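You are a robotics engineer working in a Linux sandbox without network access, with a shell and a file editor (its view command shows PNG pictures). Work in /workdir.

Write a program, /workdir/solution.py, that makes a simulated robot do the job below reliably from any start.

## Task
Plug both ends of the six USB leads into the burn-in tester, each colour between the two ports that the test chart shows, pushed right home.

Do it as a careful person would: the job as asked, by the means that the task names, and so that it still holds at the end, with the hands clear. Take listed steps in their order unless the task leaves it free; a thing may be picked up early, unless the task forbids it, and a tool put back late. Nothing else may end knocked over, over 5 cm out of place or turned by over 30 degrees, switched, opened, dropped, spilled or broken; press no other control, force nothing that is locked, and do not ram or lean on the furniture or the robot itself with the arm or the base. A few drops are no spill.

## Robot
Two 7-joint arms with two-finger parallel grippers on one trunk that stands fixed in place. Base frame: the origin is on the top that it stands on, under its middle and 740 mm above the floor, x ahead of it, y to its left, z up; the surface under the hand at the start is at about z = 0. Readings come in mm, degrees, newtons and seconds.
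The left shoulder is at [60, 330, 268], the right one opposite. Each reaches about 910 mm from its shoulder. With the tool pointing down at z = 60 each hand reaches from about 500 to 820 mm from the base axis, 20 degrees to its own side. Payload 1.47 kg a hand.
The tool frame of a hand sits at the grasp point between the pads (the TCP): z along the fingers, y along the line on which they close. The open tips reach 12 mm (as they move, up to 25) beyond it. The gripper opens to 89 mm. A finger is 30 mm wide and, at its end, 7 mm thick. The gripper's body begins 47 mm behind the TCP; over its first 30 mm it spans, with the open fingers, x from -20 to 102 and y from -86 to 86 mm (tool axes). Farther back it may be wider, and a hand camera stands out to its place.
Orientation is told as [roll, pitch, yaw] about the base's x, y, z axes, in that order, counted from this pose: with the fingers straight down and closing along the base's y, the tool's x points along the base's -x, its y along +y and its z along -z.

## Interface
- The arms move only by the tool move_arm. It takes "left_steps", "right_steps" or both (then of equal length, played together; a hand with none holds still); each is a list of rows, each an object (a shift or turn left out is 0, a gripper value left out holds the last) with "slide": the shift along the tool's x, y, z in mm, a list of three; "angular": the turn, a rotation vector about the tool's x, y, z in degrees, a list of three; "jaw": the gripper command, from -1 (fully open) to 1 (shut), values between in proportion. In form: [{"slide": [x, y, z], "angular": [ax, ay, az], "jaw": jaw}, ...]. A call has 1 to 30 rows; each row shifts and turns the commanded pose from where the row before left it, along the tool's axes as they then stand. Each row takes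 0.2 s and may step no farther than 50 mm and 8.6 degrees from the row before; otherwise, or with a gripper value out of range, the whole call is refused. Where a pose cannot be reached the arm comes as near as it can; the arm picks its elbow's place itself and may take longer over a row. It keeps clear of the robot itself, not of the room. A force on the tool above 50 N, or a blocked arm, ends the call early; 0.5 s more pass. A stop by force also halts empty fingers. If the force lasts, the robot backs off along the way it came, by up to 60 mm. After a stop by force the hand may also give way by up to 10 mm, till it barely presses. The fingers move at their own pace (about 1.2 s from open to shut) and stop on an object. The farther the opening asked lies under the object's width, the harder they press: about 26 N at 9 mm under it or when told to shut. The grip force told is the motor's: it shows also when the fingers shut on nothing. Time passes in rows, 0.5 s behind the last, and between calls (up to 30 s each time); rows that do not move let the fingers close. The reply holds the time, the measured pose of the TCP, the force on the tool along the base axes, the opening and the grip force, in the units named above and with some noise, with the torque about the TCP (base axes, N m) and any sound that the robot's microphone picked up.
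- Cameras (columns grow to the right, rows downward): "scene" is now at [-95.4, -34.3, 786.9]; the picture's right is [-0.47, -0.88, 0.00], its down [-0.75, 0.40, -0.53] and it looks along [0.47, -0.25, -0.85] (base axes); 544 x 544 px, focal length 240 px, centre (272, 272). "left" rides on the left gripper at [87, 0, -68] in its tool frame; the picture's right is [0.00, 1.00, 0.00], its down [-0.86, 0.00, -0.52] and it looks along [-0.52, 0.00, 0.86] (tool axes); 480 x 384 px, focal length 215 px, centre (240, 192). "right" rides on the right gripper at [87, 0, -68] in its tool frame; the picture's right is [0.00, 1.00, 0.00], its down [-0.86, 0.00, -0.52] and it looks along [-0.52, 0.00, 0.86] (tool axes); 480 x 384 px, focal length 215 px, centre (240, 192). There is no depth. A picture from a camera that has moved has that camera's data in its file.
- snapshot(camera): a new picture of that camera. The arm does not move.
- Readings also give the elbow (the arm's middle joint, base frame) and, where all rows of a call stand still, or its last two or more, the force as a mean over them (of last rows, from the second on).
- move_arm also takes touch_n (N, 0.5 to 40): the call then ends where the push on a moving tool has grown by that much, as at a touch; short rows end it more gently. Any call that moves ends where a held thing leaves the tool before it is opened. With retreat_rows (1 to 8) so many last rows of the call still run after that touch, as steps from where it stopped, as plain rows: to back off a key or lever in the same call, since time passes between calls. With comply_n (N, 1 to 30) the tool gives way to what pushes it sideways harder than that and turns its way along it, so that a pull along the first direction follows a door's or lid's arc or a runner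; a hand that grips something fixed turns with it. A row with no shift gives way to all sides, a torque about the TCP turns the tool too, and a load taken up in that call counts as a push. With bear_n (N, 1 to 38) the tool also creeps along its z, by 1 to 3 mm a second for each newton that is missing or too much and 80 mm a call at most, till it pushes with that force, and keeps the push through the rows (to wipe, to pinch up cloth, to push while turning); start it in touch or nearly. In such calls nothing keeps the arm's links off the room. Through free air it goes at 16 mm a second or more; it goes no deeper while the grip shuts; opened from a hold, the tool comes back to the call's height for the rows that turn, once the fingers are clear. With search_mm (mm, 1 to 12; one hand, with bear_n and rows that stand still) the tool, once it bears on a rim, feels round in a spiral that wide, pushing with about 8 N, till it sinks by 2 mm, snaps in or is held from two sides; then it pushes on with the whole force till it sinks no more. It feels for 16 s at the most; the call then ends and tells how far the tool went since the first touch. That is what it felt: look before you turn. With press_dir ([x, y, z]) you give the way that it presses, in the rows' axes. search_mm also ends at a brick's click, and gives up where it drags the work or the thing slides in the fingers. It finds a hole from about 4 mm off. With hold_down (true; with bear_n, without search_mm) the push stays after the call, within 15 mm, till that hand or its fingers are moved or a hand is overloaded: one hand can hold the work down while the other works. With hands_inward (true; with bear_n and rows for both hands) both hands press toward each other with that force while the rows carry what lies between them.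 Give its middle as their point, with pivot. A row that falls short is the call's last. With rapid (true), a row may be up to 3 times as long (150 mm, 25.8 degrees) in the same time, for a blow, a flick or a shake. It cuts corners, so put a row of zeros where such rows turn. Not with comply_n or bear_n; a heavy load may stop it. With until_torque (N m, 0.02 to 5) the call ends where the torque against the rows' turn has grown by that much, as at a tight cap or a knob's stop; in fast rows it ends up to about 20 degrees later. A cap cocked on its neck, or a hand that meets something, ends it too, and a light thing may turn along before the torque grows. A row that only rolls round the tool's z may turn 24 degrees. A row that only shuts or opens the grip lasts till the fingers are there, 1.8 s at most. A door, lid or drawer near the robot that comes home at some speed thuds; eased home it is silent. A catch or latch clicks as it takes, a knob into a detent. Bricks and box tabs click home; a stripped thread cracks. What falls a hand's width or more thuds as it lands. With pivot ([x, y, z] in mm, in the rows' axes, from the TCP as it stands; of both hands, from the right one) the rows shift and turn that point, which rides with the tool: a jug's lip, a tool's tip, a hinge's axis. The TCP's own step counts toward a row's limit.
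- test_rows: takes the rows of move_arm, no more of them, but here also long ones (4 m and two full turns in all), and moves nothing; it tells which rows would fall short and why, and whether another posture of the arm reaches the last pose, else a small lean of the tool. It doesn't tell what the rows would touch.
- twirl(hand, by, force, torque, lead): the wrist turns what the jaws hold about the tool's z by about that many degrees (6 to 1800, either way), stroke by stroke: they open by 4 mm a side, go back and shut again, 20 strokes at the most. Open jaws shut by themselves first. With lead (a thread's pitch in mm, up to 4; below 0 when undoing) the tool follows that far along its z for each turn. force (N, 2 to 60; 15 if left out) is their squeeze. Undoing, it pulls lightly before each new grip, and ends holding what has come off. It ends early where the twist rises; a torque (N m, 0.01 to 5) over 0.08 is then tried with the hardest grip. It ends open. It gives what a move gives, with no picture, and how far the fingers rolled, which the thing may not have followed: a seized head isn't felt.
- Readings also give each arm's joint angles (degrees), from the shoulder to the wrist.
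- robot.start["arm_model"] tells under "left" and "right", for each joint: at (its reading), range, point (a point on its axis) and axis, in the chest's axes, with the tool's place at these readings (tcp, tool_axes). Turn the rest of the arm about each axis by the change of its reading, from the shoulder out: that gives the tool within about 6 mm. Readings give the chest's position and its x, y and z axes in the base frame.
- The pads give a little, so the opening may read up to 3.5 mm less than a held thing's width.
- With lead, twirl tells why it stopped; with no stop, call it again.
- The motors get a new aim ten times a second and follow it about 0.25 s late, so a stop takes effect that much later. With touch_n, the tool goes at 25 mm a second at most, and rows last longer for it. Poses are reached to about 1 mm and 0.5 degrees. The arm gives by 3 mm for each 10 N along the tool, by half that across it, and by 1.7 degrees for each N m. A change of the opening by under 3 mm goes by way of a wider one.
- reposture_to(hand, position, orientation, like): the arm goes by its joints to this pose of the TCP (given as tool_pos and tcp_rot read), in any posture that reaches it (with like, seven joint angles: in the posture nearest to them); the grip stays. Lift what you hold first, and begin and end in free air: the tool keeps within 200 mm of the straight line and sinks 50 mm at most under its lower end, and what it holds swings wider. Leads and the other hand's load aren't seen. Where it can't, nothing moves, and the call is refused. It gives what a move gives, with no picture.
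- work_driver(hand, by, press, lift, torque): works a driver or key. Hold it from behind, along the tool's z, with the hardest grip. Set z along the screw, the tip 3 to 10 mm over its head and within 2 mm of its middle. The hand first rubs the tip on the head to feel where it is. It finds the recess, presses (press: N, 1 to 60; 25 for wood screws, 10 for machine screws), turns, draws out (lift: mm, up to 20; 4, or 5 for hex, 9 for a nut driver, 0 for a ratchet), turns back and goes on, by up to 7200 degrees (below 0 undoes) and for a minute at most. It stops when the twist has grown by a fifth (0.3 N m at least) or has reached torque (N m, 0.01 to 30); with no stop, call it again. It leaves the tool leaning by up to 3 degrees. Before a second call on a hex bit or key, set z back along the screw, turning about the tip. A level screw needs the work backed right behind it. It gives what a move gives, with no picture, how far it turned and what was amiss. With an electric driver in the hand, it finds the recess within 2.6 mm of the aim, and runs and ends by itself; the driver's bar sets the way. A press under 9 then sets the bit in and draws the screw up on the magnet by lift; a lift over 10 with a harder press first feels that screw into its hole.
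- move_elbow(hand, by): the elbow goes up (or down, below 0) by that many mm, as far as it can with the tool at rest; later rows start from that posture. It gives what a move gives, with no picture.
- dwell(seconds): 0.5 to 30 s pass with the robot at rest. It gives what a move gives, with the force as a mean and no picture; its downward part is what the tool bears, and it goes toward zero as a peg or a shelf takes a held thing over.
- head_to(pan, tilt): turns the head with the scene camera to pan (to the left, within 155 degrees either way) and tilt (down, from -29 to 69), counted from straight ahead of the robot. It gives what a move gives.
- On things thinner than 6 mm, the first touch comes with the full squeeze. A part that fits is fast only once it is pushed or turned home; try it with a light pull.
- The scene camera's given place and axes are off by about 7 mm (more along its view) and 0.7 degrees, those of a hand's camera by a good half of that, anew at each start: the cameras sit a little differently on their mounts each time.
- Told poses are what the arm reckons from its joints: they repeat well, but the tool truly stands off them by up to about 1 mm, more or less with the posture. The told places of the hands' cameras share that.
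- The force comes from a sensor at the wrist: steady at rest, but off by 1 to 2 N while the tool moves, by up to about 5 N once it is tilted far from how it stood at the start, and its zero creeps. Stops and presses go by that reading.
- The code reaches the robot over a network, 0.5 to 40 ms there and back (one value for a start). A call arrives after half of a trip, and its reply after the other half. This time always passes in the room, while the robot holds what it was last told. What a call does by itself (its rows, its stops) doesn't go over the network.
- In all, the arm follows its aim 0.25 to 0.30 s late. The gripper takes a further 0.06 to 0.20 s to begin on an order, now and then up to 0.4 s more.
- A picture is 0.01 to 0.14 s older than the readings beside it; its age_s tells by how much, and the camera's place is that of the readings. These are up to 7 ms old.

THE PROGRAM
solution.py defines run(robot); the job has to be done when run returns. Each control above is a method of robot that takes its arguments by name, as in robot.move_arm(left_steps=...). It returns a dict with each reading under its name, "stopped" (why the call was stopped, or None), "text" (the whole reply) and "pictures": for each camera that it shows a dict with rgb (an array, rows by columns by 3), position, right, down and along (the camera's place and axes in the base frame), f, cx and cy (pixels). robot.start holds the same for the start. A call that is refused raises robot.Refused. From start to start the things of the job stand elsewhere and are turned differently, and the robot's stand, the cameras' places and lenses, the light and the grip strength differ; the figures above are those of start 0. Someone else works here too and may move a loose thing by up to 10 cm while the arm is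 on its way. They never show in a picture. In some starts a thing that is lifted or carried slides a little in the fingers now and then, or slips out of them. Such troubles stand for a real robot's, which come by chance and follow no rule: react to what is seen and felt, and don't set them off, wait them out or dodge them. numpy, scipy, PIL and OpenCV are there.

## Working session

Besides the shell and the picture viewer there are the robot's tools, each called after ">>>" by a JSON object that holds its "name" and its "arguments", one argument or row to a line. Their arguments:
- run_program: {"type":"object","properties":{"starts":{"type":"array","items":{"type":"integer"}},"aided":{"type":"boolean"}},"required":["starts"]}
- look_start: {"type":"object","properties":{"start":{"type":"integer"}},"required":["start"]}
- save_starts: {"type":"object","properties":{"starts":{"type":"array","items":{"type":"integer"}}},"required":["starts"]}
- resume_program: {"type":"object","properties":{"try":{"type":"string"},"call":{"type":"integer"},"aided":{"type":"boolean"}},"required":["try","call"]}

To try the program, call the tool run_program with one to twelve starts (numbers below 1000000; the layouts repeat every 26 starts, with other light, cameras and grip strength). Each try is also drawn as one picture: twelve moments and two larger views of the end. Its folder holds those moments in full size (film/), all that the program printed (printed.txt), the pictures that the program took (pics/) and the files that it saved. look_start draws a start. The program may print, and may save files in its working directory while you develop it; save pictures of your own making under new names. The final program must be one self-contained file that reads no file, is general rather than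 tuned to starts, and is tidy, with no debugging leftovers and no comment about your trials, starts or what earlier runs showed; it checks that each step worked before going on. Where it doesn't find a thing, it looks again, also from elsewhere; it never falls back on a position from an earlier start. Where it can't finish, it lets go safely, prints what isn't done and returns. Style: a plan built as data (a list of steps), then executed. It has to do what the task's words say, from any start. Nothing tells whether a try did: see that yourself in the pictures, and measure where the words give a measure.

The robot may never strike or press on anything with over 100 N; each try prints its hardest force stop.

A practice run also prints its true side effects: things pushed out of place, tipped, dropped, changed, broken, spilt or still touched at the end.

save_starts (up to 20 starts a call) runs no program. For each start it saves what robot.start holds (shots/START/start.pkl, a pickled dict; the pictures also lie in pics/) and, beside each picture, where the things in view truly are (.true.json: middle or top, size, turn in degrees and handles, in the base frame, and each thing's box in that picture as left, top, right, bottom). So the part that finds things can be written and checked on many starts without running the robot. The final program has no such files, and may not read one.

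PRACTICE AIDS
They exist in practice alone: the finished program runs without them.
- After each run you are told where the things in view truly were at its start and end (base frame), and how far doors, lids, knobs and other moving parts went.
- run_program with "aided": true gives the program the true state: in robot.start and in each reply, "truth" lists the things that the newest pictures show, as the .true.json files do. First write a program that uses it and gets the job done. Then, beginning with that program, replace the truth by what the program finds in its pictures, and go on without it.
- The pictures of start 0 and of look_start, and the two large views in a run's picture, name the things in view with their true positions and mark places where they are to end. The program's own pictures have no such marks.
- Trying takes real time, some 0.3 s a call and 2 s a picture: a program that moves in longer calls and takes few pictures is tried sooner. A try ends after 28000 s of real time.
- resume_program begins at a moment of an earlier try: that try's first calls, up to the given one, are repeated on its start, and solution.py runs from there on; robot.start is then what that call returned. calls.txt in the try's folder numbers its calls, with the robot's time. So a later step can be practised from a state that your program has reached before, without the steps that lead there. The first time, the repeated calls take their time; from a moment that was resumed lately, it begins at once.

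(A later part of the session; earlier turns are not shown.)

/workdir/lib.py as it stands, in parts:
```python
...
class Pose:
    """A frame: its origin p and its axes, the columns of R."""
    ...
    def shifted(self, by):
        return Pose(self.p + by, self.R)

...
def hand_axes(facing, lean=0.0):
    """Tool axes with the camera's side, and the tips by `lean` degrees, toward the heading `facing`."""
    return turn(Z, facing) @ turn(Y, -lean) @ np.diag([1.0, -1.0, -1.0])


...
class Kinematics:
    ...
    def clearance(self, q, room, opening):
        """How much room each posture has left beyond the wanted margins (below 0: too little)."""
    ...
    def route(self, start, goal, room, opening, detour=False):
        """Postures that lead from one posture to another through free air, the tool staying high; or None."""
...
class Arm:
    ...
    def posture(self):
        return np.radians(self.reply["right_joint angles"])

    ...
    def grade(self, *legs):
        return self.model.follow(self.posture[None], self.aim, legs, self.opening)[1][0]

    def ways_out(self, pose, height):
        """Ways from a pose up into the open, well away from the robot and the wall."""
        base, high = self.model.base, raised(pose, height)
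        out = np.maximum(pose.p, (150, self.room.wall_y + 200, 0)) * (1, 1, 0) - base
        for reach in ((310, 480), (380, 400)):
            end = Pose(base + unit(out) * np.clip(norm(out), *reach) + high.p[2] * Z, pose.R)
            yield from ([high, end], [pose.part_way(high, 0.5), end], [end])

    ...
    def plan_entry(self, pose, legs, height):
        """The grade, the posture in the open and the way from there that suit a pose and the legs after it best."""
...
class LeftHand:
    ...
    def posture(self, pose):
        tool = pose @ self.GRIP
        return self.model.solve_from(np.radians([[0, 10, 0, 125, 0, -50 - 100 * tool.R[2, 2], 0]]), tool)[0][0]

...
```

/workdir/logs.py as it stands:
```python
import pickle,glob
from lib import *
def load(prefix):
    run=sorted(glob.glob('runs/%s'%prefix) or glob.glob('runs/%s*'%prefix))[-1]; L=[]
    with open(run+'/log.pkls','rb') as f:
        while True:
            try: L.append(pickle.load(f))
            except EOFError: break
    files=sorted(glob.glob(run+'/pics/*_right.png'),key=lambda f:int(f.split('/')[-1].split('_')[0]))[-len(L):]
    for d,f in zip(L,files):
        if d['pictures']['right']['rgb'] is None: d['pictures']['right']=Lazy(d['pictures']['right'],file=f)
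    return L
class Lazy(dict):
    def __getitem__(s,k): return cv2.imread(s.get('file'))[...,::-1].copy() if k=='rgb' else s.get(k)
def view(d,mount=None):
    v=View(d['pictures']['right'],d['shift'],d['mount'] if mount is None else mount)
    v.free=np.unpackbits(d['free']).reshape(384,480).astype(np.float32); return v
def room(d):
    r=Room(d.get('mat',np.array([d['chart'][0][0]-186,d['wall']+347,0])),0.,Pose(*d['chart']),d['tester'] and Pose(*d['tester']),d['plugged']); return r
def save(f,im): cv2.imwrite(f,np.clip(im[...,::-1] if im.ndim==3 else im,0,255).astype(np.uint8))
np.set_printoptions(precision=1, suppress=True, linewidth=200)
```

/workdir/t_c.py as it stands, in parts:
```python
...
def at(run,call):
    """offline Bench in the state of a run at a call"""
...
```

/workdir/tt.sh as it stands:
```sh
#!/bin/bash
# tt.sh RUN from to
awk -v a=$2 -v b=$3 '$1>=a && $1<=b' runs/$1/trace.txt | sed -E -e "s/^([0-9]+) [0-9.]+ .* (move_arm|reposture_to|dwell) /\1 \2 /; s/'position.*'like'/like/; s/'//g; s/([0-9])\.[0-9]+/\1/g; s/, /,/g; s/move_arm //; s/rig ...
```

```bash
cd /workdir && cat src/p4_tester.py | sed -n 60,133p; cat mock.py | head -80; cat t_mock.py
```

```text
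    """The best score and its column and row, to a fraction of a pixel."""
    _, best, _, (c, r) = cv2.minMaxLoc(scores)
    place = np.array([c, r], float)
    if 0 < c < scores.shape[1] - 1 and 0 < r < scores.shape[0] - 1:
        for axis, (a, b) in enumerate(((scores[r, c - 1], scores[r, c + 1]), (scores[r - 1, c], scores[r + 1, c]))):
            place[axis] += 0.5 * (b - a) / max(2 * best - a - b, 1e-6)
    return best, place


def search_tester(view, centre, reach, headings):
    """The tester's rough pose within reach of a place, and how well it matches (0 to 1)."""
    span = np.arange(-reach - 130, reach + 130.1, 2.0)
    points = grid(span + centre[0], span + centre[1], TESTER_SIZE[2])
    ink = cv2.GaussianBlur(inkiness(view.sample(points), 7) * cv2.erode(view.sample(points, view.free), np.ones((5, 5))), (0, 0), 0.8)
    middle, found = (len(span) - 1) / 2, []
    for angle in headings:
        turned = cv2.warpAffine(ink, cv2.getRotationMatrix2D((middle, middle), float(angle), 1), ink.shape)
        turned[::7, ::7] += 0.05    # keeps blank stretches from matching by chance
        score, place = peak(cv2.matchTemplate(turned, COARSE_FACE, cv2.TM_CCOEFF_NORMED))
        offset = turn(Z, angle) @ np.r_[(place - middle) * 2 + TESTER_SIZE[:2] / 2, 0]
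        found.append((Pose(offset + (centre[0], centre[1], TESTER_SIZE[2]), turn(Z, angle)), score))
    return max(found, key=lambda pair: pair[1])


def match_marks(view, tester, reach):
    """Labels and ports found within reach of where they should be: their places on the tester and their pixels."""
    scale, margin = 2, 12
    points = tester.out(face_grid(scale, margin))
    ink, shown = inkiness(view.sample(points), 19), view.shows(points)
    places, pixels = [], []
    for u in PORT_COLUMNS:
        for v, half_u, half_v in ((LABEL_ROW, 11, 11), (-LABEL_ROW, 11, 11), (WIDE.row, 10, 6), (SLIM.row, 9, 5)):
            c, r = int((u - half_u + 120) * scale), int((v - half_v + 60) * scale)
            w, h, spare = 2 * half_u * scale + 1, 2 * half_v * scale + 1, reach * scale
            c1, r1 = c + margin * scale, r + margin * scale
            if not shown[r1:r1 + h, c1:c1 + w].all():
                continue
            window = ink[r1 - spare:r1 + h + spare, c1 - spare:c1 + w + spare]
            score, place = peak(cv2.matchTemplate(window, FINE_FACE[r:r + h, c:c + w], cv2.TM_CCOEFF_NORMED))
            if score > (0.78 if half_v > 10 else 0.88) and np.abs(place - spare).max() < spare and window.max() > 0.3:
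                places.append((u, v, 0.0))
                pixels.append(view.project(tester.out(np.r_[(u, v) + (place - spare) / scale, 0])))
    return np.reshape(places, (-1, 3)), np.reshape(pixels, (-1, 2))


def fit_tester(views, tester, mount=None):
    """Refines the tester's pose on its marks, and the camera's mount with it if one is given.

    Gives the pose, the mount and the number of marks that agree.
    """
    free_mount, agree = mount is not None, 0
    for reach in (8, 3):
        marks = [match_marks(view, tester, reach) for view in views]
        if sum(len(places) for places, _ in marks) < 4:
            return tester, mount, 0

        def misses(x):
            pose = tester.nudged(x[:6])
            if free_mount:
                for view in views:
                    view.pose = view.told.nudged(x[6:])
            return np.concatenate([view.project(pose.out(places)) - pixels for view, (places, pixels) in zip(views, marks)])

        def residuals(x):
            pose = tester.nudged(x[:6])
            upright = np.r_[(pose.p[2] - TESTER_SIZE[2] - 0.3) / 0.8, pose.R[:2, 2] / 0.006]
            return np.r_[misses(x).ravel() / 0.3, upright, x[6:] / np.repeat([4.0, 0.5], 3)[:len(x) - 6]]

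        x = least_squares(residuals, np.r_[np.zeros(6), mount if free_mount else []], loss="soft_l1", f_scale=1.5).x
        agree = int((norm(misses(x)) < 1.2).sum())
        tester, mount = tester.nudged(x[:6]), x[6:] if free_mount else None
    return tester, mount, agree


"""Kinematic stand-in for the robot, to try the planning offline."""
import pickle,sys,time,glob,json
import numpy as np
class Refused(Exception): pass
class Mock:
    Refused=Refused
    def __init__(s,S,start):
        s.S=S; s.start=start; s.K={h:S.Kinematics(start,h) for h in('left','right')}; s.q={h:np.radians(start[h+'_joint angles']) for h in s.K}
        s.aim={h:S.read_pose(start,h) for h in s.K}; s.w={h:88.7 for h in s.K}; s.t=0; s.held=lambda h:0; s.rep=0; s.gap=99
    def reply(s,stopped=None,**k):
        d=dict(text='',stopped=stopped,time_s=s.t,**k)
        for h in s.K:
            a=s.S.pose_arguments(s.K[h].pose(s.q[h])); d.update({h+'_tool_pos':np.round(a['position'],1).tolist(),h+'_tcp_rot':np.round(a['orientation'],2).tolist(),h+'_joint angles':np.degrees(s.q[h]).tolist(),h+'_width':s.w[h],h+'_wrist_force':[0,0,0]})
        return d
    def check(s):
        (a,ra),(b,rb)=[s.K[h].balls(s.q[h][None],s.w[h]) for h in s.K]; D=s.S.cdist(a[0],b[0])-ra[:,None]-rb; D[-12:,-12:]=99
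        if D.min()<min(s.gap,0): print('  ARMS TOUCH',round(D.min()),np.unravel_index(D.argmin(),D.shape),s.S.TAG[0])
        s.gap=min(s.gap,D.min())
    def move_arm(s,left_steps=(),right_steps=(),**o):
        S=s.S
        for i in range(max(len(left_steps),len(right_steps))):
            for h,rows in (('left',left_steps),('right',right_steps)):
                if not rows: continue
                r=rows[i]; assert len(rows)<=30 and np.linalg.norm(r.get('slide',0))<=50 and np.linalg.norm(r.get('angular',0))<=8.6
                s.aim[h]=s.aim[h].nudged(np.r_[r.get('slide',[0,0,0]),r.get('angular',[0,0,0])])
                s.q[h]=s.K[h].solve(s.q[h][None],s.aim[h],3)[0][0]
                if 'jaw' in r: s.w[h]=(1-r['jaw'])*44.5; s.w[h]=max(s.w[h],s.held(h)) if r['jaw']>.9 else s.w[h]
            s.t+=.2; s.check()
        s.t+=.5
        return s.reply(**({'heard':'snap'} if 'bear_n' in o else {}))
    def reposture_to(s,hand,position,orientation,like):
        s.aim[hand]=s.S.read_pose({'x_tool_pos':position,'x_tcp_rot':orientation},'x'); q0=s.q[hand]; q1=s.K[hand].solve(np.radians([like]),s.aim[hand],5)[0][0]
        for k in np.linspace(0,1,8): s.q[hand]=q0+k*(q1-q0); s.check()
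        s.t+=2.5; s.rep+=hand=='right'; return s.reply()
    def move_elbow(s,hand,by):
        K=s.K[hand]; print('  elbow',np.degrees(s.q[hand]).round(),K.swivel(s.q[hand][None]).round()); q=s.q[hand].copy(); q[0]=-np.radians(s.S.heading(s.aim[hand].p-K.base)); q[2]=q[4]=0; s.q[hand]=K.solve(q[None],s.aim[hand],9)[0][0]; return s.reply()
    def dwell(s,seconds): s.t+=seconds; return s.reply()
    def snapshot(s,camera):
        p0=s.start['pictures']['right']; M=s.K['right'].pose(s.q['right'])@s.S.read_pose(s.start,'right').inverse()
        return {'pictures':{'right':dict(p0,position=M.out(p0['position']),**{k:M.R@p0[k] for k in('right','down','along')})}}
import sys,os,io,contextlib,traceback,time,pickle
import solution as S, numpy as np, mock
def one(n):
    D=pickle.load(open('tmp/layout%d.pkl'%n,'rb')); tester=S.Pose(*D['tester']); chart=S.Pose(*D['chart']); B=[]
    R=mock.Mock(S,pickle.load(open('shots/%d/start.pkl'%n,'rb')))
    init=S.Bench.__init__; S.Bench.__init__=lambda b,r:(init(b,r),B.append(b),b.leads.update({c:S.Lead(*p) for c,p in D['paths'].items()}))[0]
    S.search_tester=lambda *a:(B[0].room.tester or tester,1); S.fit_tester=lambda v,t,m=None:(t,m,99); S.find_chart=lambda *a:(chart,1); S.camera_tint=lambda *a:np.ones(3)
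    S.read_chart=lambda *a:{(c,k):k.labels.index(l) for k,ls in ((S.WIDE,'123456'),(S.SLIM,'CAEBFD')) for c,l in zip(S.COLOURS,ls)}
    S.find_leads=lambda *a:dict(B[0].leads); S.bench_pixels=lambda *a:0; S.Arm.look=S._look; S.NOTE=lambda *a:0
    S.match_marks=lambda *a:(np.zeros((0,3)),np.zeros((0,2)))
    S.Bench.locate_slim=lambda b,c:b.leads[c].plug(S.SLIM); S.Bench.locate_hanging=lambda b,c,v,e:(e,1)
    R.held=lambda h:0 if 'tester' in S.TAG[0] else 7 if h=='left' else 16 if 'wide' in S.TAG[0] else 12.3
    def wrap(o,name,f):
        g=getattr(o,name)
        def h(*a,**k): r=g(*a,**k); f(r,*a); return r
        setattr(o,name,h)
    def entered(r,*a):
        t=S.TAG[0]; c=t[:3]
        if 'reach' in t: g,sh,op,af=r; print(c+':drag(i%d,tilt%d,%d,%d)'%(S.norm(B[0].leads[t.split()[0]].path-g.out((0,0,25))).argmin(),np.degrees(np.arccos(-g.R[2,2]*.99999)),*sh[:2]),end=' ')
        elif 'slim plug back' in t and not os.environ.get('A'): print(c,end=' ')
        elif 'slim plug back' in t: print(c+':a%d%s'%(round(-np.degrees(np.arcsin(r.R[2,2]))),'' if r.R[2,0]<0 else 'F'),end=' ')
    wrap(S.Arm,'enter',entered); S.NOTE=lambda *a:a[0]=='slide' and print(S.TAG[0][:3]+':%s(%d,%d)%s'%('TILT' if a[2].any() else 'SLIDE',*a[1][:2],'/'.join(map(str,a[3]))),end=' ')
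    S.MOST_SETBACKS=int(os.environ.get('MS',2)); wrap(S.Plugging,'note_setback',lambda r,w,t:setattr(w,'setbacks',w.setbacks+2))
    if os.environ.get("WHY"): import why; why.hook(S,os.environ["WHY"])
    o=io.StringIO(); t=time.time(); os.makedirs('/tmp/m%d'%n,exist_ok=True); os.chdir('/tmp/m%d'%n); open('trace.txt','w')
    with contextlib.redirect_stdout(o):
        try: S.run(R)
        except Exception: print("CRASH",S.TAG[0],traceback.format_exc()[-int(os.environ.get("TB",300)):])
    return '%d [cpu %.0f t %.0f gap %.0f] '%(n,time.time()-t,R.t,R.gap)+o.getvalue().strip()
from multiprocessing import Pool
for o in Pool(2,maxtasksperchild=1).imap(one,[int(a) for a in sys.argv[1:]] or [n for n in range(26) if n!=17]): print(o,flush=True)
```

```bash
cd /workdir && for r in 035_start117 035_start113 035_start110; do echo == $r; cut -c1-200 runs/$r/printed.txt; grep -v "held\|hang\| take \|lying" runs/$r/notes.txt | cut -c1-130; done
```

```text
== 035_start117
  STOP 804 move_arm stopped in row 29 (left hand): the force on the tool passed its limit at 52 N (the readings are from after the stop); the commanded pose is now the me [408.7, -511.2, 38.8] [0, 32,
red lead: get the tester out of the way: the hands lost the tester 478
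  STOP 914 move_arm stopped in row 30 (left hand): the force on the tool passed its limit at 50 N (the readings are from after the stop); the commanded pose is now the me [441.2, -551.4, 42.0] [-29, 2
red lead: get the tester out of the way: the hands lost the tester 526
  REPOSTURE off [-14. -44.   3. 160.   7. -26. -94.] [-45. -45.  11. 156. -44. -33. -43.]
refused it found no way there; nothing moved [ 24.   2. -33. 100. 115. -13.  58.] [  1.   1. -12. 116.  82.   3.  90.] [ 654. -540
yellow wide 3.7 12.4 ['snap'] [-0.   0.7]
yellow slim 0.2 7.7 ['snap'] [ 0.2 -1.5]
black wide 3.8 11.8 ['snap'] [-0.5  1.1]
black slim 0.2 6.4 ['snap'] [ 0.3 -0.4]
white wide -0.3 11.4 ['snap'] [-0.7  2.3]
white slim -1.4 6.4 ['snap'] [ 1.2 -1.3]
green wide 3.8 12.2 ['snap'] [-0.2  0.3]
green slim 0.4 7.5 ['snap'] [ 0.4 -0.9]
blue wide 3.4 12.0 ['snap'] [-0.3  1.3]
blue slim 0.2 6.2 ['snap'] [ 0.2 -0.4]
slide [  37. -103.   -1.] [ True False] (20, 20, -30)
  [0. 2.] [0. 8.] [-24.  31.] 0.0 
  [0. 1.] [-0.  0.] [-25.  33.] -0.0 
  [ 2. -0.] [-0.  3.] [1. 6.] 1.2 stopped in row 29 (left hand): the force on the tool passed its limit at 52 N (the readings are 
slide [ 41. -44.  -0.] [ True False] (20, 4, -15)
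  [-1.  0.] [-3. 10.] [-30.  29.] 0.0 
  [-0.  0.] [1. 0.] [-28.  29.] -0.3 
  [2. 0.] [-0.  1.] [-1.  3.] 0.2 stopped in row 30 (left hand): the force on the tool passed its limit at 50 N (the readings are 
slide [-77. 232.   4.] [False  True] (4, 4, -15)
  [1. 0.] [-3.  9.] [-32.  27.] 0.0 
  [1. 0.] [-0.  3.] [-29.  26.] 0.0 
  [-3.  4.] [-4.  4.] [-21.  37.] -0.2 
  [-3.  4.] [-2. -0.] [-22.  36.] -0.2 
  [-7.  3.] [-9.  8.] [-22.  40.] -0.1 
  [-6.  2.] [ 3. -2.] [-22.  35.] -0.2 
slid [-4.9 -1.4 -5.2] 1
refused it found no way there; nothing moved [ 80. -17. -41. 117. 104. -26. -89.] [ 77. -15. -29. 127.  74.   4. -63.] [ 579. -154
red wide 0.9 11.8 ['snap'] [-0.3  1.6]
red slim 1.0 8.3 ['snap'] [0.3 0. ]
slide [  11. -103.    1.] [False False] (4, 20, -15)
  [0. 0.] [0. 6.] [-20.  32.] 0.0 
  [0. 0.] [-2. -1.] [-21.  33.] 0.0 
  [ 3. -2.] [-4.  3.] [-36.  18.] -0.1 
  [ 3. -2.] [ 2. -3.] [-33.  20.] -0.1 
slid [-8.   7.5 -1. ] 2
empty []
== 035_start113
black lead: pick it up: the lead is caught 132
  REPOSTURE off [-14. -44.   3. 160.   7. -26. -94.] [  17.  -43.   -8.  155.   49.  -36. -139.]
red lead: pick it up: the arm has no room for it 860
red lead: pick it up: the arm has no room for it 926
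black drag 0.9 [ 207. -322.   31.] [-0.4 -0.  -0.9] [100. -20.   0.] -> [ 278. -347.    4.] call 79
white wide 0.6 12.5 ['snap'] [-1.1  2. ]
white slim -0.3 6.8 ['snap'] [ 0.7 -2.2]
yellow drag 3.1 [ 339. -379.   26.] [ 0.  0. -1.] [120. 160.   0.] -> [ 304. -344.    4.] call 244
yellow drag 3.1 [ 392. -254.   26.] [ 0.  0. -1.] [  40. -120.    0.] -> [ 320. -409.    4.] call 276
yellow wide 0.3 11.3 ['snap'] [-1.  -1.7]
yellow slim -1.6 6.0 ['snap'] [ 0.6 -0.4]
green wide 1.6 12.3 ['snap'] [-1.4  0.3]
green slim -0.5 7.0 ['snap'] [ 0.1 -1.3]
blue drag 2.5 [ 341. -346.   26.] [ 0.  0. -1.] [100.   0.   0.] -> [ 315. -343.    4.] call 469
blue drag 2.8 [ 360. -324.   26.] [ 0.  0. -1.] [ 80. 140.   0.] -> [ 396. -182.    4.] call 498
blue wide 1.1 12.2 ['snap'] [-0.7  0.2]
blue slim -1.5 4.5 ['snap'] [-0.7 -0.9]
slide [ 2. 45.  0.] [False  True] (20, 20, -15)
  [-0.  0.] [4. 4.] [-25.  34.] 0.0 
  [-1.  0.] [-2. -1.] [-28.  35.] -0.0 
  [-1.  2.] [-5. -5.] [-25.  41.] 0.1 
  [-0.  1.] [4. 3.] [-24.  34.] -0.1 
slid [-0.6  0.4 -0.2] 0
black drag 13.9 [ 257. -401.   30.] [-0.4 -0.1 -0.9] [60. 60.  0.] -> [ 316. -342.    4.] call 648
refused it found no way there; nothing moved [ -74.  -23.   98.  122. -103.  -26.   62.] [-49. -32.  69. 121. -63.   9.  37.] [462
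black wide 1.6 11.3 ['snap'] [-0.9  1.6]
black slim -1.4 5.2 ['snap'] [-0.3 -0.6]
slide [  23. -150.   -1.] [ True False] (42, 4, -30)
  [2. 0.] [ 7. -4.] [-24.  34.] 0.0 
  [1. 1.] [-4. -2.] [-28.  34.] -0.1 
  [2. 1.] [-6. -3.] [-41.  23.] 0.1 
  [2. 1.] [7. 3.] [-33.  22.] 0.1 
  [2. 2.] [ 3. -6.] [-40.  22.] 0.3 
  [2. 2.] [7. 2.] [-35.  25.] 0.3 
slid [-1.7 -0.6  0.1] 1
refused it found no way there; nothing moved [ 22.  16.  55. 160.  -6. -41. -19.] [  7.   4.  59. 148. -42. -51. -13.] [124. 148. 
refused it found no way there; nothing moved [ 22.  16.  55. 160.  -6. -41. -19.] [ 12.   8.  57. 152. -30. -47. -15.] [124. 148. 
refused it found no way there; nothing moved [-52. -19.  47. 116. -96. -35.  31.] [-56. -20.  38. 124. -63. -10.  47.] [ 570. -130
red wide 1.3 11.5 ['snap'] [-1.2  0.8]
red slim -0.1 5.7 ['snap'] [ 0.2 -0.7]
slide [-25. 103.   1.] [False False] (20, 4, -30)
  [0. 1.] [2. 3.] [-18.  30.] 0.0 
  [0. 1.] [-0. -1.] [-19.  30.] 0.0 
  [-2.  1.] [-4. -3.] [-17.  33.] -0.2 
  [-1.  1.] [2. 2.] [-17.  31.] -0.1 
slid [ 0.4  0.4 -1.5] 1
empty []
== 035_start110
black lead: push the wide plug home: the wide plug does not go in 198
blue lead: bring the slim plug within reach: the slim plug stays out of reach 705
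refused it found no way there; nothing moved [ 61. -50. -46. 142.  85. -19. -77.] [ 27. -55. -32. 154.  51.  11. -56.] [ 542. -371
red wide 4.0 10.9 ['snap'] [ 0.5 -0. ]
red slim -0.2 5.6 ['snap'] [-0.4 -0.3]
black wide -0.1 3.2 [''] [-0.   5.5]
black wide 2.3 10.1 [''] [2.7 5. ]
black wide 2.2 11.4 ['snap'] [0.6 1. ]
black slim -4.6 -2.6 ['snap'] [ 0.6 -2.1]
white drag 1.9 [ 331. -181.   26.] [ 0.  0. -1.] [100. -20.   0.] -> [ 363. -204.    4.] call 272
white wide 2.2 11.3 ['snap'] [1.1 0.4]
white slim -1.5 5.1 ['snap'] [-0.1 -0.9]
yellow wide 3.4 11.4 ['snap'] [0.4 1. ]
yellow slim -1.9 4.6 ['snap'] [-0.4  0. ]
green drag 12.5 [  79. -117.   26.] [ 0.  0. -1.] [160. -40.   0.] -> [ 235. -156.    4.] call 437
refused it found no way there; nothing moved [-39.  20.  81. 118. 111. -38. -71.] [-36.  -1.  55. 117.  82.   4. -62.] [ 560. -154
refused it found no way there; nothing moved [-37.   7.  65. 118.  92. -13. -65.] [-34. -10.  45. 117.  70.  20. -58.] [ 645. -170
green wide 4.0 10.5 ['snap'] [-0.1  0.1]
green slim 0.9 6.1 ['snap'] [-0.3 -0.7]
blue drag 0.0 [ 163. -688.   31.] [-0.4 -0.2 -0.9] [  0. 100.   0.] -> [ 110. -620.    4.] call 552
blue drag 0.0 [ 163. -688.   31.] [-0.4 -0.2 -0.9] [  0. 100.   0.] -> [ 109. -620.    4.] call 579
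blue drag 0.0 [ 151. -691.   31.] [-0.4 -0.2 -0.9] [ 20. 100.   0.] -> [ 125. -610.    4.] call 612
blue drag 0.0 [ 178. -684.   27.] [ 0.  -0.1 -1. ] [  0. 100.   0.] -> [ 116. -627.    4.] call 640
blue drag 0.0 [ 178. -681.   27.] [ 0.  -0.1 -1. ] [  0. 100.   0.] -> [ 117. -625.    4.] call 670
blue drag 0.0 [ 165. -682.   27.] [ 0.  -0.1 -1. ] [  0. 100.   0.] -> [ 111. -618.    4.] call 702
blue wide 2.0 10.2 ['snap'] [0.4 1. ]
blue slim -1.0 4.8 ['snap'] [0.1 0.2]
empty []
```

```bash
cd /workdir && export OMP_NUM_THREADS=1 OPENBLAS_NUM_THREADS=1 && grep "red lying" runs/035_start113/notes.txt; ./tt.sh 035_start113 850 862 130; echo; ./tt.sh 035_start113 975 1012 130; cat > t1.py <<'E'
import logs
from logs import *
L=load('035_start110'); last=None
for i,d in enumerate(L):
    tt={t['name']:t['centre'] for t in d['truth'] or [] if 'blue' in t['name']}
    if len(tt)==3 and tt!=last: print(i,d['tag'][-9:],list(tt.values())); last=tt
E
python t1.py; ./tt.sh 035_start110 549 556 150
```

```text
red lying 0.74 0.38 [-0.5  1.   1.7] t90 [ 0. -0.  1.]
red lying 0.75 0.39 [-0.3  1.1  1.9] t90 [0. 0. 1.]
red lying 0.74 0.38 [-0.4  0.9  1.8] t90 [ 0. -0.  1.]
850 RP {like: [7,-2,34,129,-71,-42,107]} -> [292,170,386] [-69,33,-174] q [7,-2,35,130,-71,-42,107] F [1,-0,0] w 22   
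851 RP {like: [29,-3,17,138,-35,-30,51]} -> [368,157,357] [-51,58,-171] q [27,-3,19,138,-37,-31,53] F [0,-0,0] w 22   
852 RP {like: [51,-3,-1,147,0,-19,-3]} -> [406,91,256] [4,55,-123] q [43,-4,7,147,-4,-19,0] F [0,-1,0] w 22   
853 RP {like: [60,-8,-3,141,37,-29,-38]} -> [455,61,371] [27,68,-111] q [57,-8,-1,141,37,-28,-38] F [0,-0,0] w 22   
854 RP {like: [75,-12,-12,135,78,-39,-77]} -> [458,-11,390] [35,65,-118] q [73,-12,-9,136,78,-38,-77] F [0,-0,0] w 22   
855 RP {like: [92,-16,-21,129,119,-49,-115]} -> [376,-54,323] [22,43,-130] q [93,-17,-22,130,119,-50,-115] F [0,-1,0] w 22   
856 RP {like: [112,-21,-34,124,161,-60,-155]} -> [196,-51,279] [0,15,-119] q [112,-21,-34,124,161,-60,-155] F [0,-0,0] w 22   
857 {R8} -> [65,-145,65] [0,15,-118] q [112,-19,3,168,152,-24,-101] F [0,-0,0] w 22   
859 {R11} -> [65,-193,64] [-0,15,170] q [95,-8,22,162,164,-35,-40] F [0,-0,0] w 22   
861 {R1} -> [65,-193,64] [-0,15,171] q [95,-8,22,162,164,-35,-40] F [0,-0,0] w 24   
862 {R4} -> [57,-191,123] [-0,14,171] q [97,-20,17,158,171,-48,-51] F [0,-1,0] w 24   

975 RP {like: [13,-19,29,123,-163,-59,155]} -> [233,-73,280] [0,14,-119] q [10,-20,33,124,-162,-60,154] F [1,-0,1] w 22   
976 {R7} -> [146,-173,104] [-0,0,-118] q [2,-25,45,157,-154,-44,144] F [0,-0,0] w 22   
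978 {R5} -> [214,-61,280] [0,0,-118] q [-34,-27,71,114,-154,-77,147] F [0,-0,1] w 22   
979 RP {like: [-22,-28,66,124,-118,-65,105]} -> [137,71,274] [-7,30,-89] q [-22,-29,66,124,-119,-65,106] F [0,-0,1] w 22   
980 RP {like: [-10,-30,60,134,-83,-53,64]} -> [113,162,327] [24,54,-56] q [-7,-28,59,134,-85,-51,64] F [0,-0,1] w 22   
981 RP {like: [3,-30,54,144,-48,-40,22]} -> [154,186,374] [63,48,-32] q [7,-29,52,145,-48,-39,20] F [0,-0,0] w 22   
982 RP {like: [14,-34,49,155,-13,-30,-19]} -> [231,141,375] [73,33,-40] q [15,-34,50,155,-12,-30,-20] F [0,-0,0] w 22   
983 RP {like: [34,-21,36,149,14,-23,-25]} -> [254,155,384] [55,57,-60] q [35,-21,37,150,15,-24,-26] F [0,-0,0] w 22   
984 RP {like: [55,-8,24,144,40,-17,-31]} -> [253,173,301] [5,58,-110] q [56,-9,23,144,39,-18,-30] F [1,-0,1] w 22   
985 RP {like: [75,-13,3,137,79,-31,-71]} -> [337,94,373] [21,65,-112] q [72,-14,6,138,80,-31,-71] F [0,-1,1] w 22   
986 RP {like: [93,-17,-14,130,119,-45,-112]} -> [328,-3,330] [18,46,-124] q [92,-18,-13,131,121,-45,-113] F [0,-0,0] w 22   
987 RP {like: [115,-22,-36,124,159,-60,-153]} -> [196,-51,280] [0,15,-118] q [116,-22,-36,124,160,-61,-153] F [0,-0,0] w 22   
988 {R8} -> [65,-145,65] [-0,15,-118] q [111,-19,4,168,153,-24,-102] F [0,-0,0] w 22   
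990 {R11} -> [64,-192,65] [-0,15,171] q [94,-8,24,162,164,-35,-41] F [0,-0,1] w 22   
992 RP {like: [90,-9,20,163,131,-39,-34]} -> [167,-123,108] [-5,31,-174] q [85,-10,24,163,132,-39,-36] F [0,-0,1] w 22   
993 RP {like: [86,-10,16,164,97,-43,-28]} -> [228,-42,170] [-7,47,-159] q [83,-11,20,164,99,-42,-30] F [0,-0,0] w 22   
994 RP {like: [62,-1,31,162,63,-41,-26]} -> [233,46,169] [7,52,-126] q [64,-2,30,162,65,-42,-27] F [0,-0,1] w 22   
995 RP {like: [43,7,42,161,29,-41,-23]} -> [192,113,143] [11,50,-100] q [46,7,40,161,29,-41,-22] F [0,-1,1] w 22   
996 RP {like: [21,16,55,159,-6,-41,-19]} -> [123,148,141] [5,53,-82] q [22,16,55,160,-6,-41,-19] F [0,-0,1] w 22   
997 RP {like: [15,11,56,154,-22,-45,-16]} -> [130,182,227] [30,62,-53] q [15,11,58,155,-22,-45,-16] F [0,-1,1] w 22   
998 RP {like: [-2,-3,62,141,-64,-56,-9]} -> [98,176,351] [72,40,6] q [4,-3,55,141,-65,-56,-10] F [0,-0,1] w 22   
999 RP {like: [-17,-17,62,127,-107,-67,-2]} -> [107,92,314] [48,12,18] q [-14,-16,61,128,-108,-66,-2] F [0,-0,1] w 22   
1000 RP {like: [-38,-31,70,114,-150,-78,4]} -> [219,-64,280] [0,0,18] q [-38,-32,70,115,-150,-79,4] F [1,-0,1] w 22   
1001 {R7} -> [182,-124,85] [0,0,18] q [-36,-26,79,148,-141,-44,-7] F [0,-0,0] w 22   
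1002 {R5} -> [182,-124,41] [0,0,18] q [-51,-24,96,150,-135,-36,-12] F [0,-0,1] w 22   
1003 {R7,touch_n: 3} -> [183,-124,25] [0,-0,18] q [-57,-25,102,151,-132,-33,-16] F [0,-0,2] w 22  stopped in row 7 (right hand): t
1004 {R1} -> [183,-124,26] [0,-0,18] q [-56,-25,101,151,-132,-34,-16] F [0,-0,1] w 22   
1005 {R1} -> [183,-124,26] [0,-0,18] q [-56,-25,101,151,-132,-34,-16] F [0,-0,1] w 12   
1006 {R25,touch_n: 6} -> [283,-124,245] [0,0,18] q [-49,-25,72,120,-155,-70,-6] F [0,-0,0] w 12   
1007 {R4} -> [287,-119,361] [0,0,18] q [-52,-24,70,100,-158,-89,-3] F [0,-0,1] w 12   
1008 {R1} -> [287,-119,361] [0,-0,18] q [-52,-24,70,100,-158,-89,-3] F [0,-0,1] w 12   
1009 RP {like: [-53,-22,59,107,-126,-62,13]} -> [412,-51,374] [38,-8,-24] q [-52,-21,59,108,-127,-62,14] F [0,-0,1] w 12   
1010 RP {like: [-54,-20,48,116,-94,-36,30]} -> [570,-130,456] [67,19,-72] q [-52,-19,47,116,-96,-35,31] F [0,-0,0] w 12   
1011 RP {like: [-54,-19,42,119,-79,-22,38]} -> [623,-238,481] [70,40,-96] q [-50,-18,40,121,-78,-21,36] F [0,-0,0] w 12   
1012 RP {like: [-56,-19,38,124,-62,-10,46]} -> [635,-370,481] [58,60,-131] q [-57,-20,39,124,-61,-11,45] F [0,-0,0] w 12   
0 tester 18 [[233.0, -689.0, 2.0], [375.0, -675.0, 4.0], [95.0, -703.0, 4.0]]
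93 each 1097 [[233.0, -688.0, 2.0], [375.0, -675.0, 4.0], [95.0, -703.0, 4.0]]
99 each 1155 [[233.0, -686.0, 2.0], [375.0, -675.0, 4.0], [95.0, -703.0, 4.0]]
105 each 1210 [[233.0, -685.0, 2.0], [375.0, -675.0, 4.0], [95.0, -703.0, 4.0]]
107 ster 1246 [[229.0, -609.0, 2.0], [356.0, -668.0, 4.0], [95.0, -602.0, 4.0]]
123 home 1387 [[315.0, -343.0, 131.0], [319.0, -389.0, 57.0], [267.0, -314.0, 67.0]]
124 orts 1403 [[312.0, -343.0, 128.0], [319.0, -389.0, 57.0], [268.0, -314.0, 58.0]]
549 {R5} -> [162,-688,47] [-6,24,8] q [-18,7,-46,147,-38,35,139] F [0,-0,-0] w 14   
550 {R7,touch_n: 3} -> [162,-688,30] [-6,24,8] q [-19,12,-45,147,-36,31,139] F [-0,0,0] w 14  stopped in row 7 (right hand): the force on the tool cha
551 {R1} -> [162,-688,31] [-6,24,8] q [-18,11,-45,147,-36,31,139] F [-0,0,-0] w 14   
552 {R1} -> [162,-688,31] [-6,24,8] q [-18,11,-45,147,-36,31,139] F [-0,-0,-0] w 0   
553 {R16,touch_n: 6} -> [163,-587,33] [-6,24,8] q [-14,-7,-42,161,-50,41,158] F [-0,0,0] w 0   
554 {R1} -> [163,-587,33] [-6,24,8] q [-14,-7,-42,161,-50,41,158] F [-0,0,0] w 18   
555 {R3} -> [163,-587,123] [-6,24,8] q [-16,-29,-35,159,-46,65,151] F [-0,-0,-0] w 18   
556 {R29} -> [466,-229,232] [-0,15,179] q [52,-24,-34,140,-24,48,33] F [0,0,-0] w 18   
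```

```bash
cd /workdir && export OMP_NUM_THREADS=1 OPENBLAS_NUM_THREADS=1 && cat > t1.py <<'E'
from t_c import *
b=at('035_start113',859); a=b.arm; m=a.model; shy=replace(b.room,shy=True)
grip=Pose((182,-124,26),hand_axes(198)); lift=[grip.shifted(60*Z),grip.shifted(220*Z+100*X)]
print(m.clearance(a.posture[None],shy,22))
for k in range(3):
    p=a.plan_entry(lift[0],[([grip,*lift],b.room)],280); print(p[0],np.degrees(p[1]), m.route(a.posture,p[1],shy,22) is not None)
for part in (1,.75,.5,0): print([round(a.grade((w,b.room))) for w in a.ways_out(a.aim,65+part*215)])
E
python t1.py
```

```text
[10.2]
12.097558677367797 [-26.1  26.9 108.4 113.6 153.9 -76.9  72.7] False
10.833253089044419 [-31.2  20.1 107.7 112.8 160.2 -74.4  65.1] False
10.6649503358668 [ -39.9  -34.4   69.8  114.7 -147.4  -80.3    1.9] False
[-77, -42, -38, -77, -65, -63]
[-50, -37, -40, -66, -60, -64]
[-43, -37, -37, -61, -59, -61]
[-23, -23, -23, -51, -51, -51]
```

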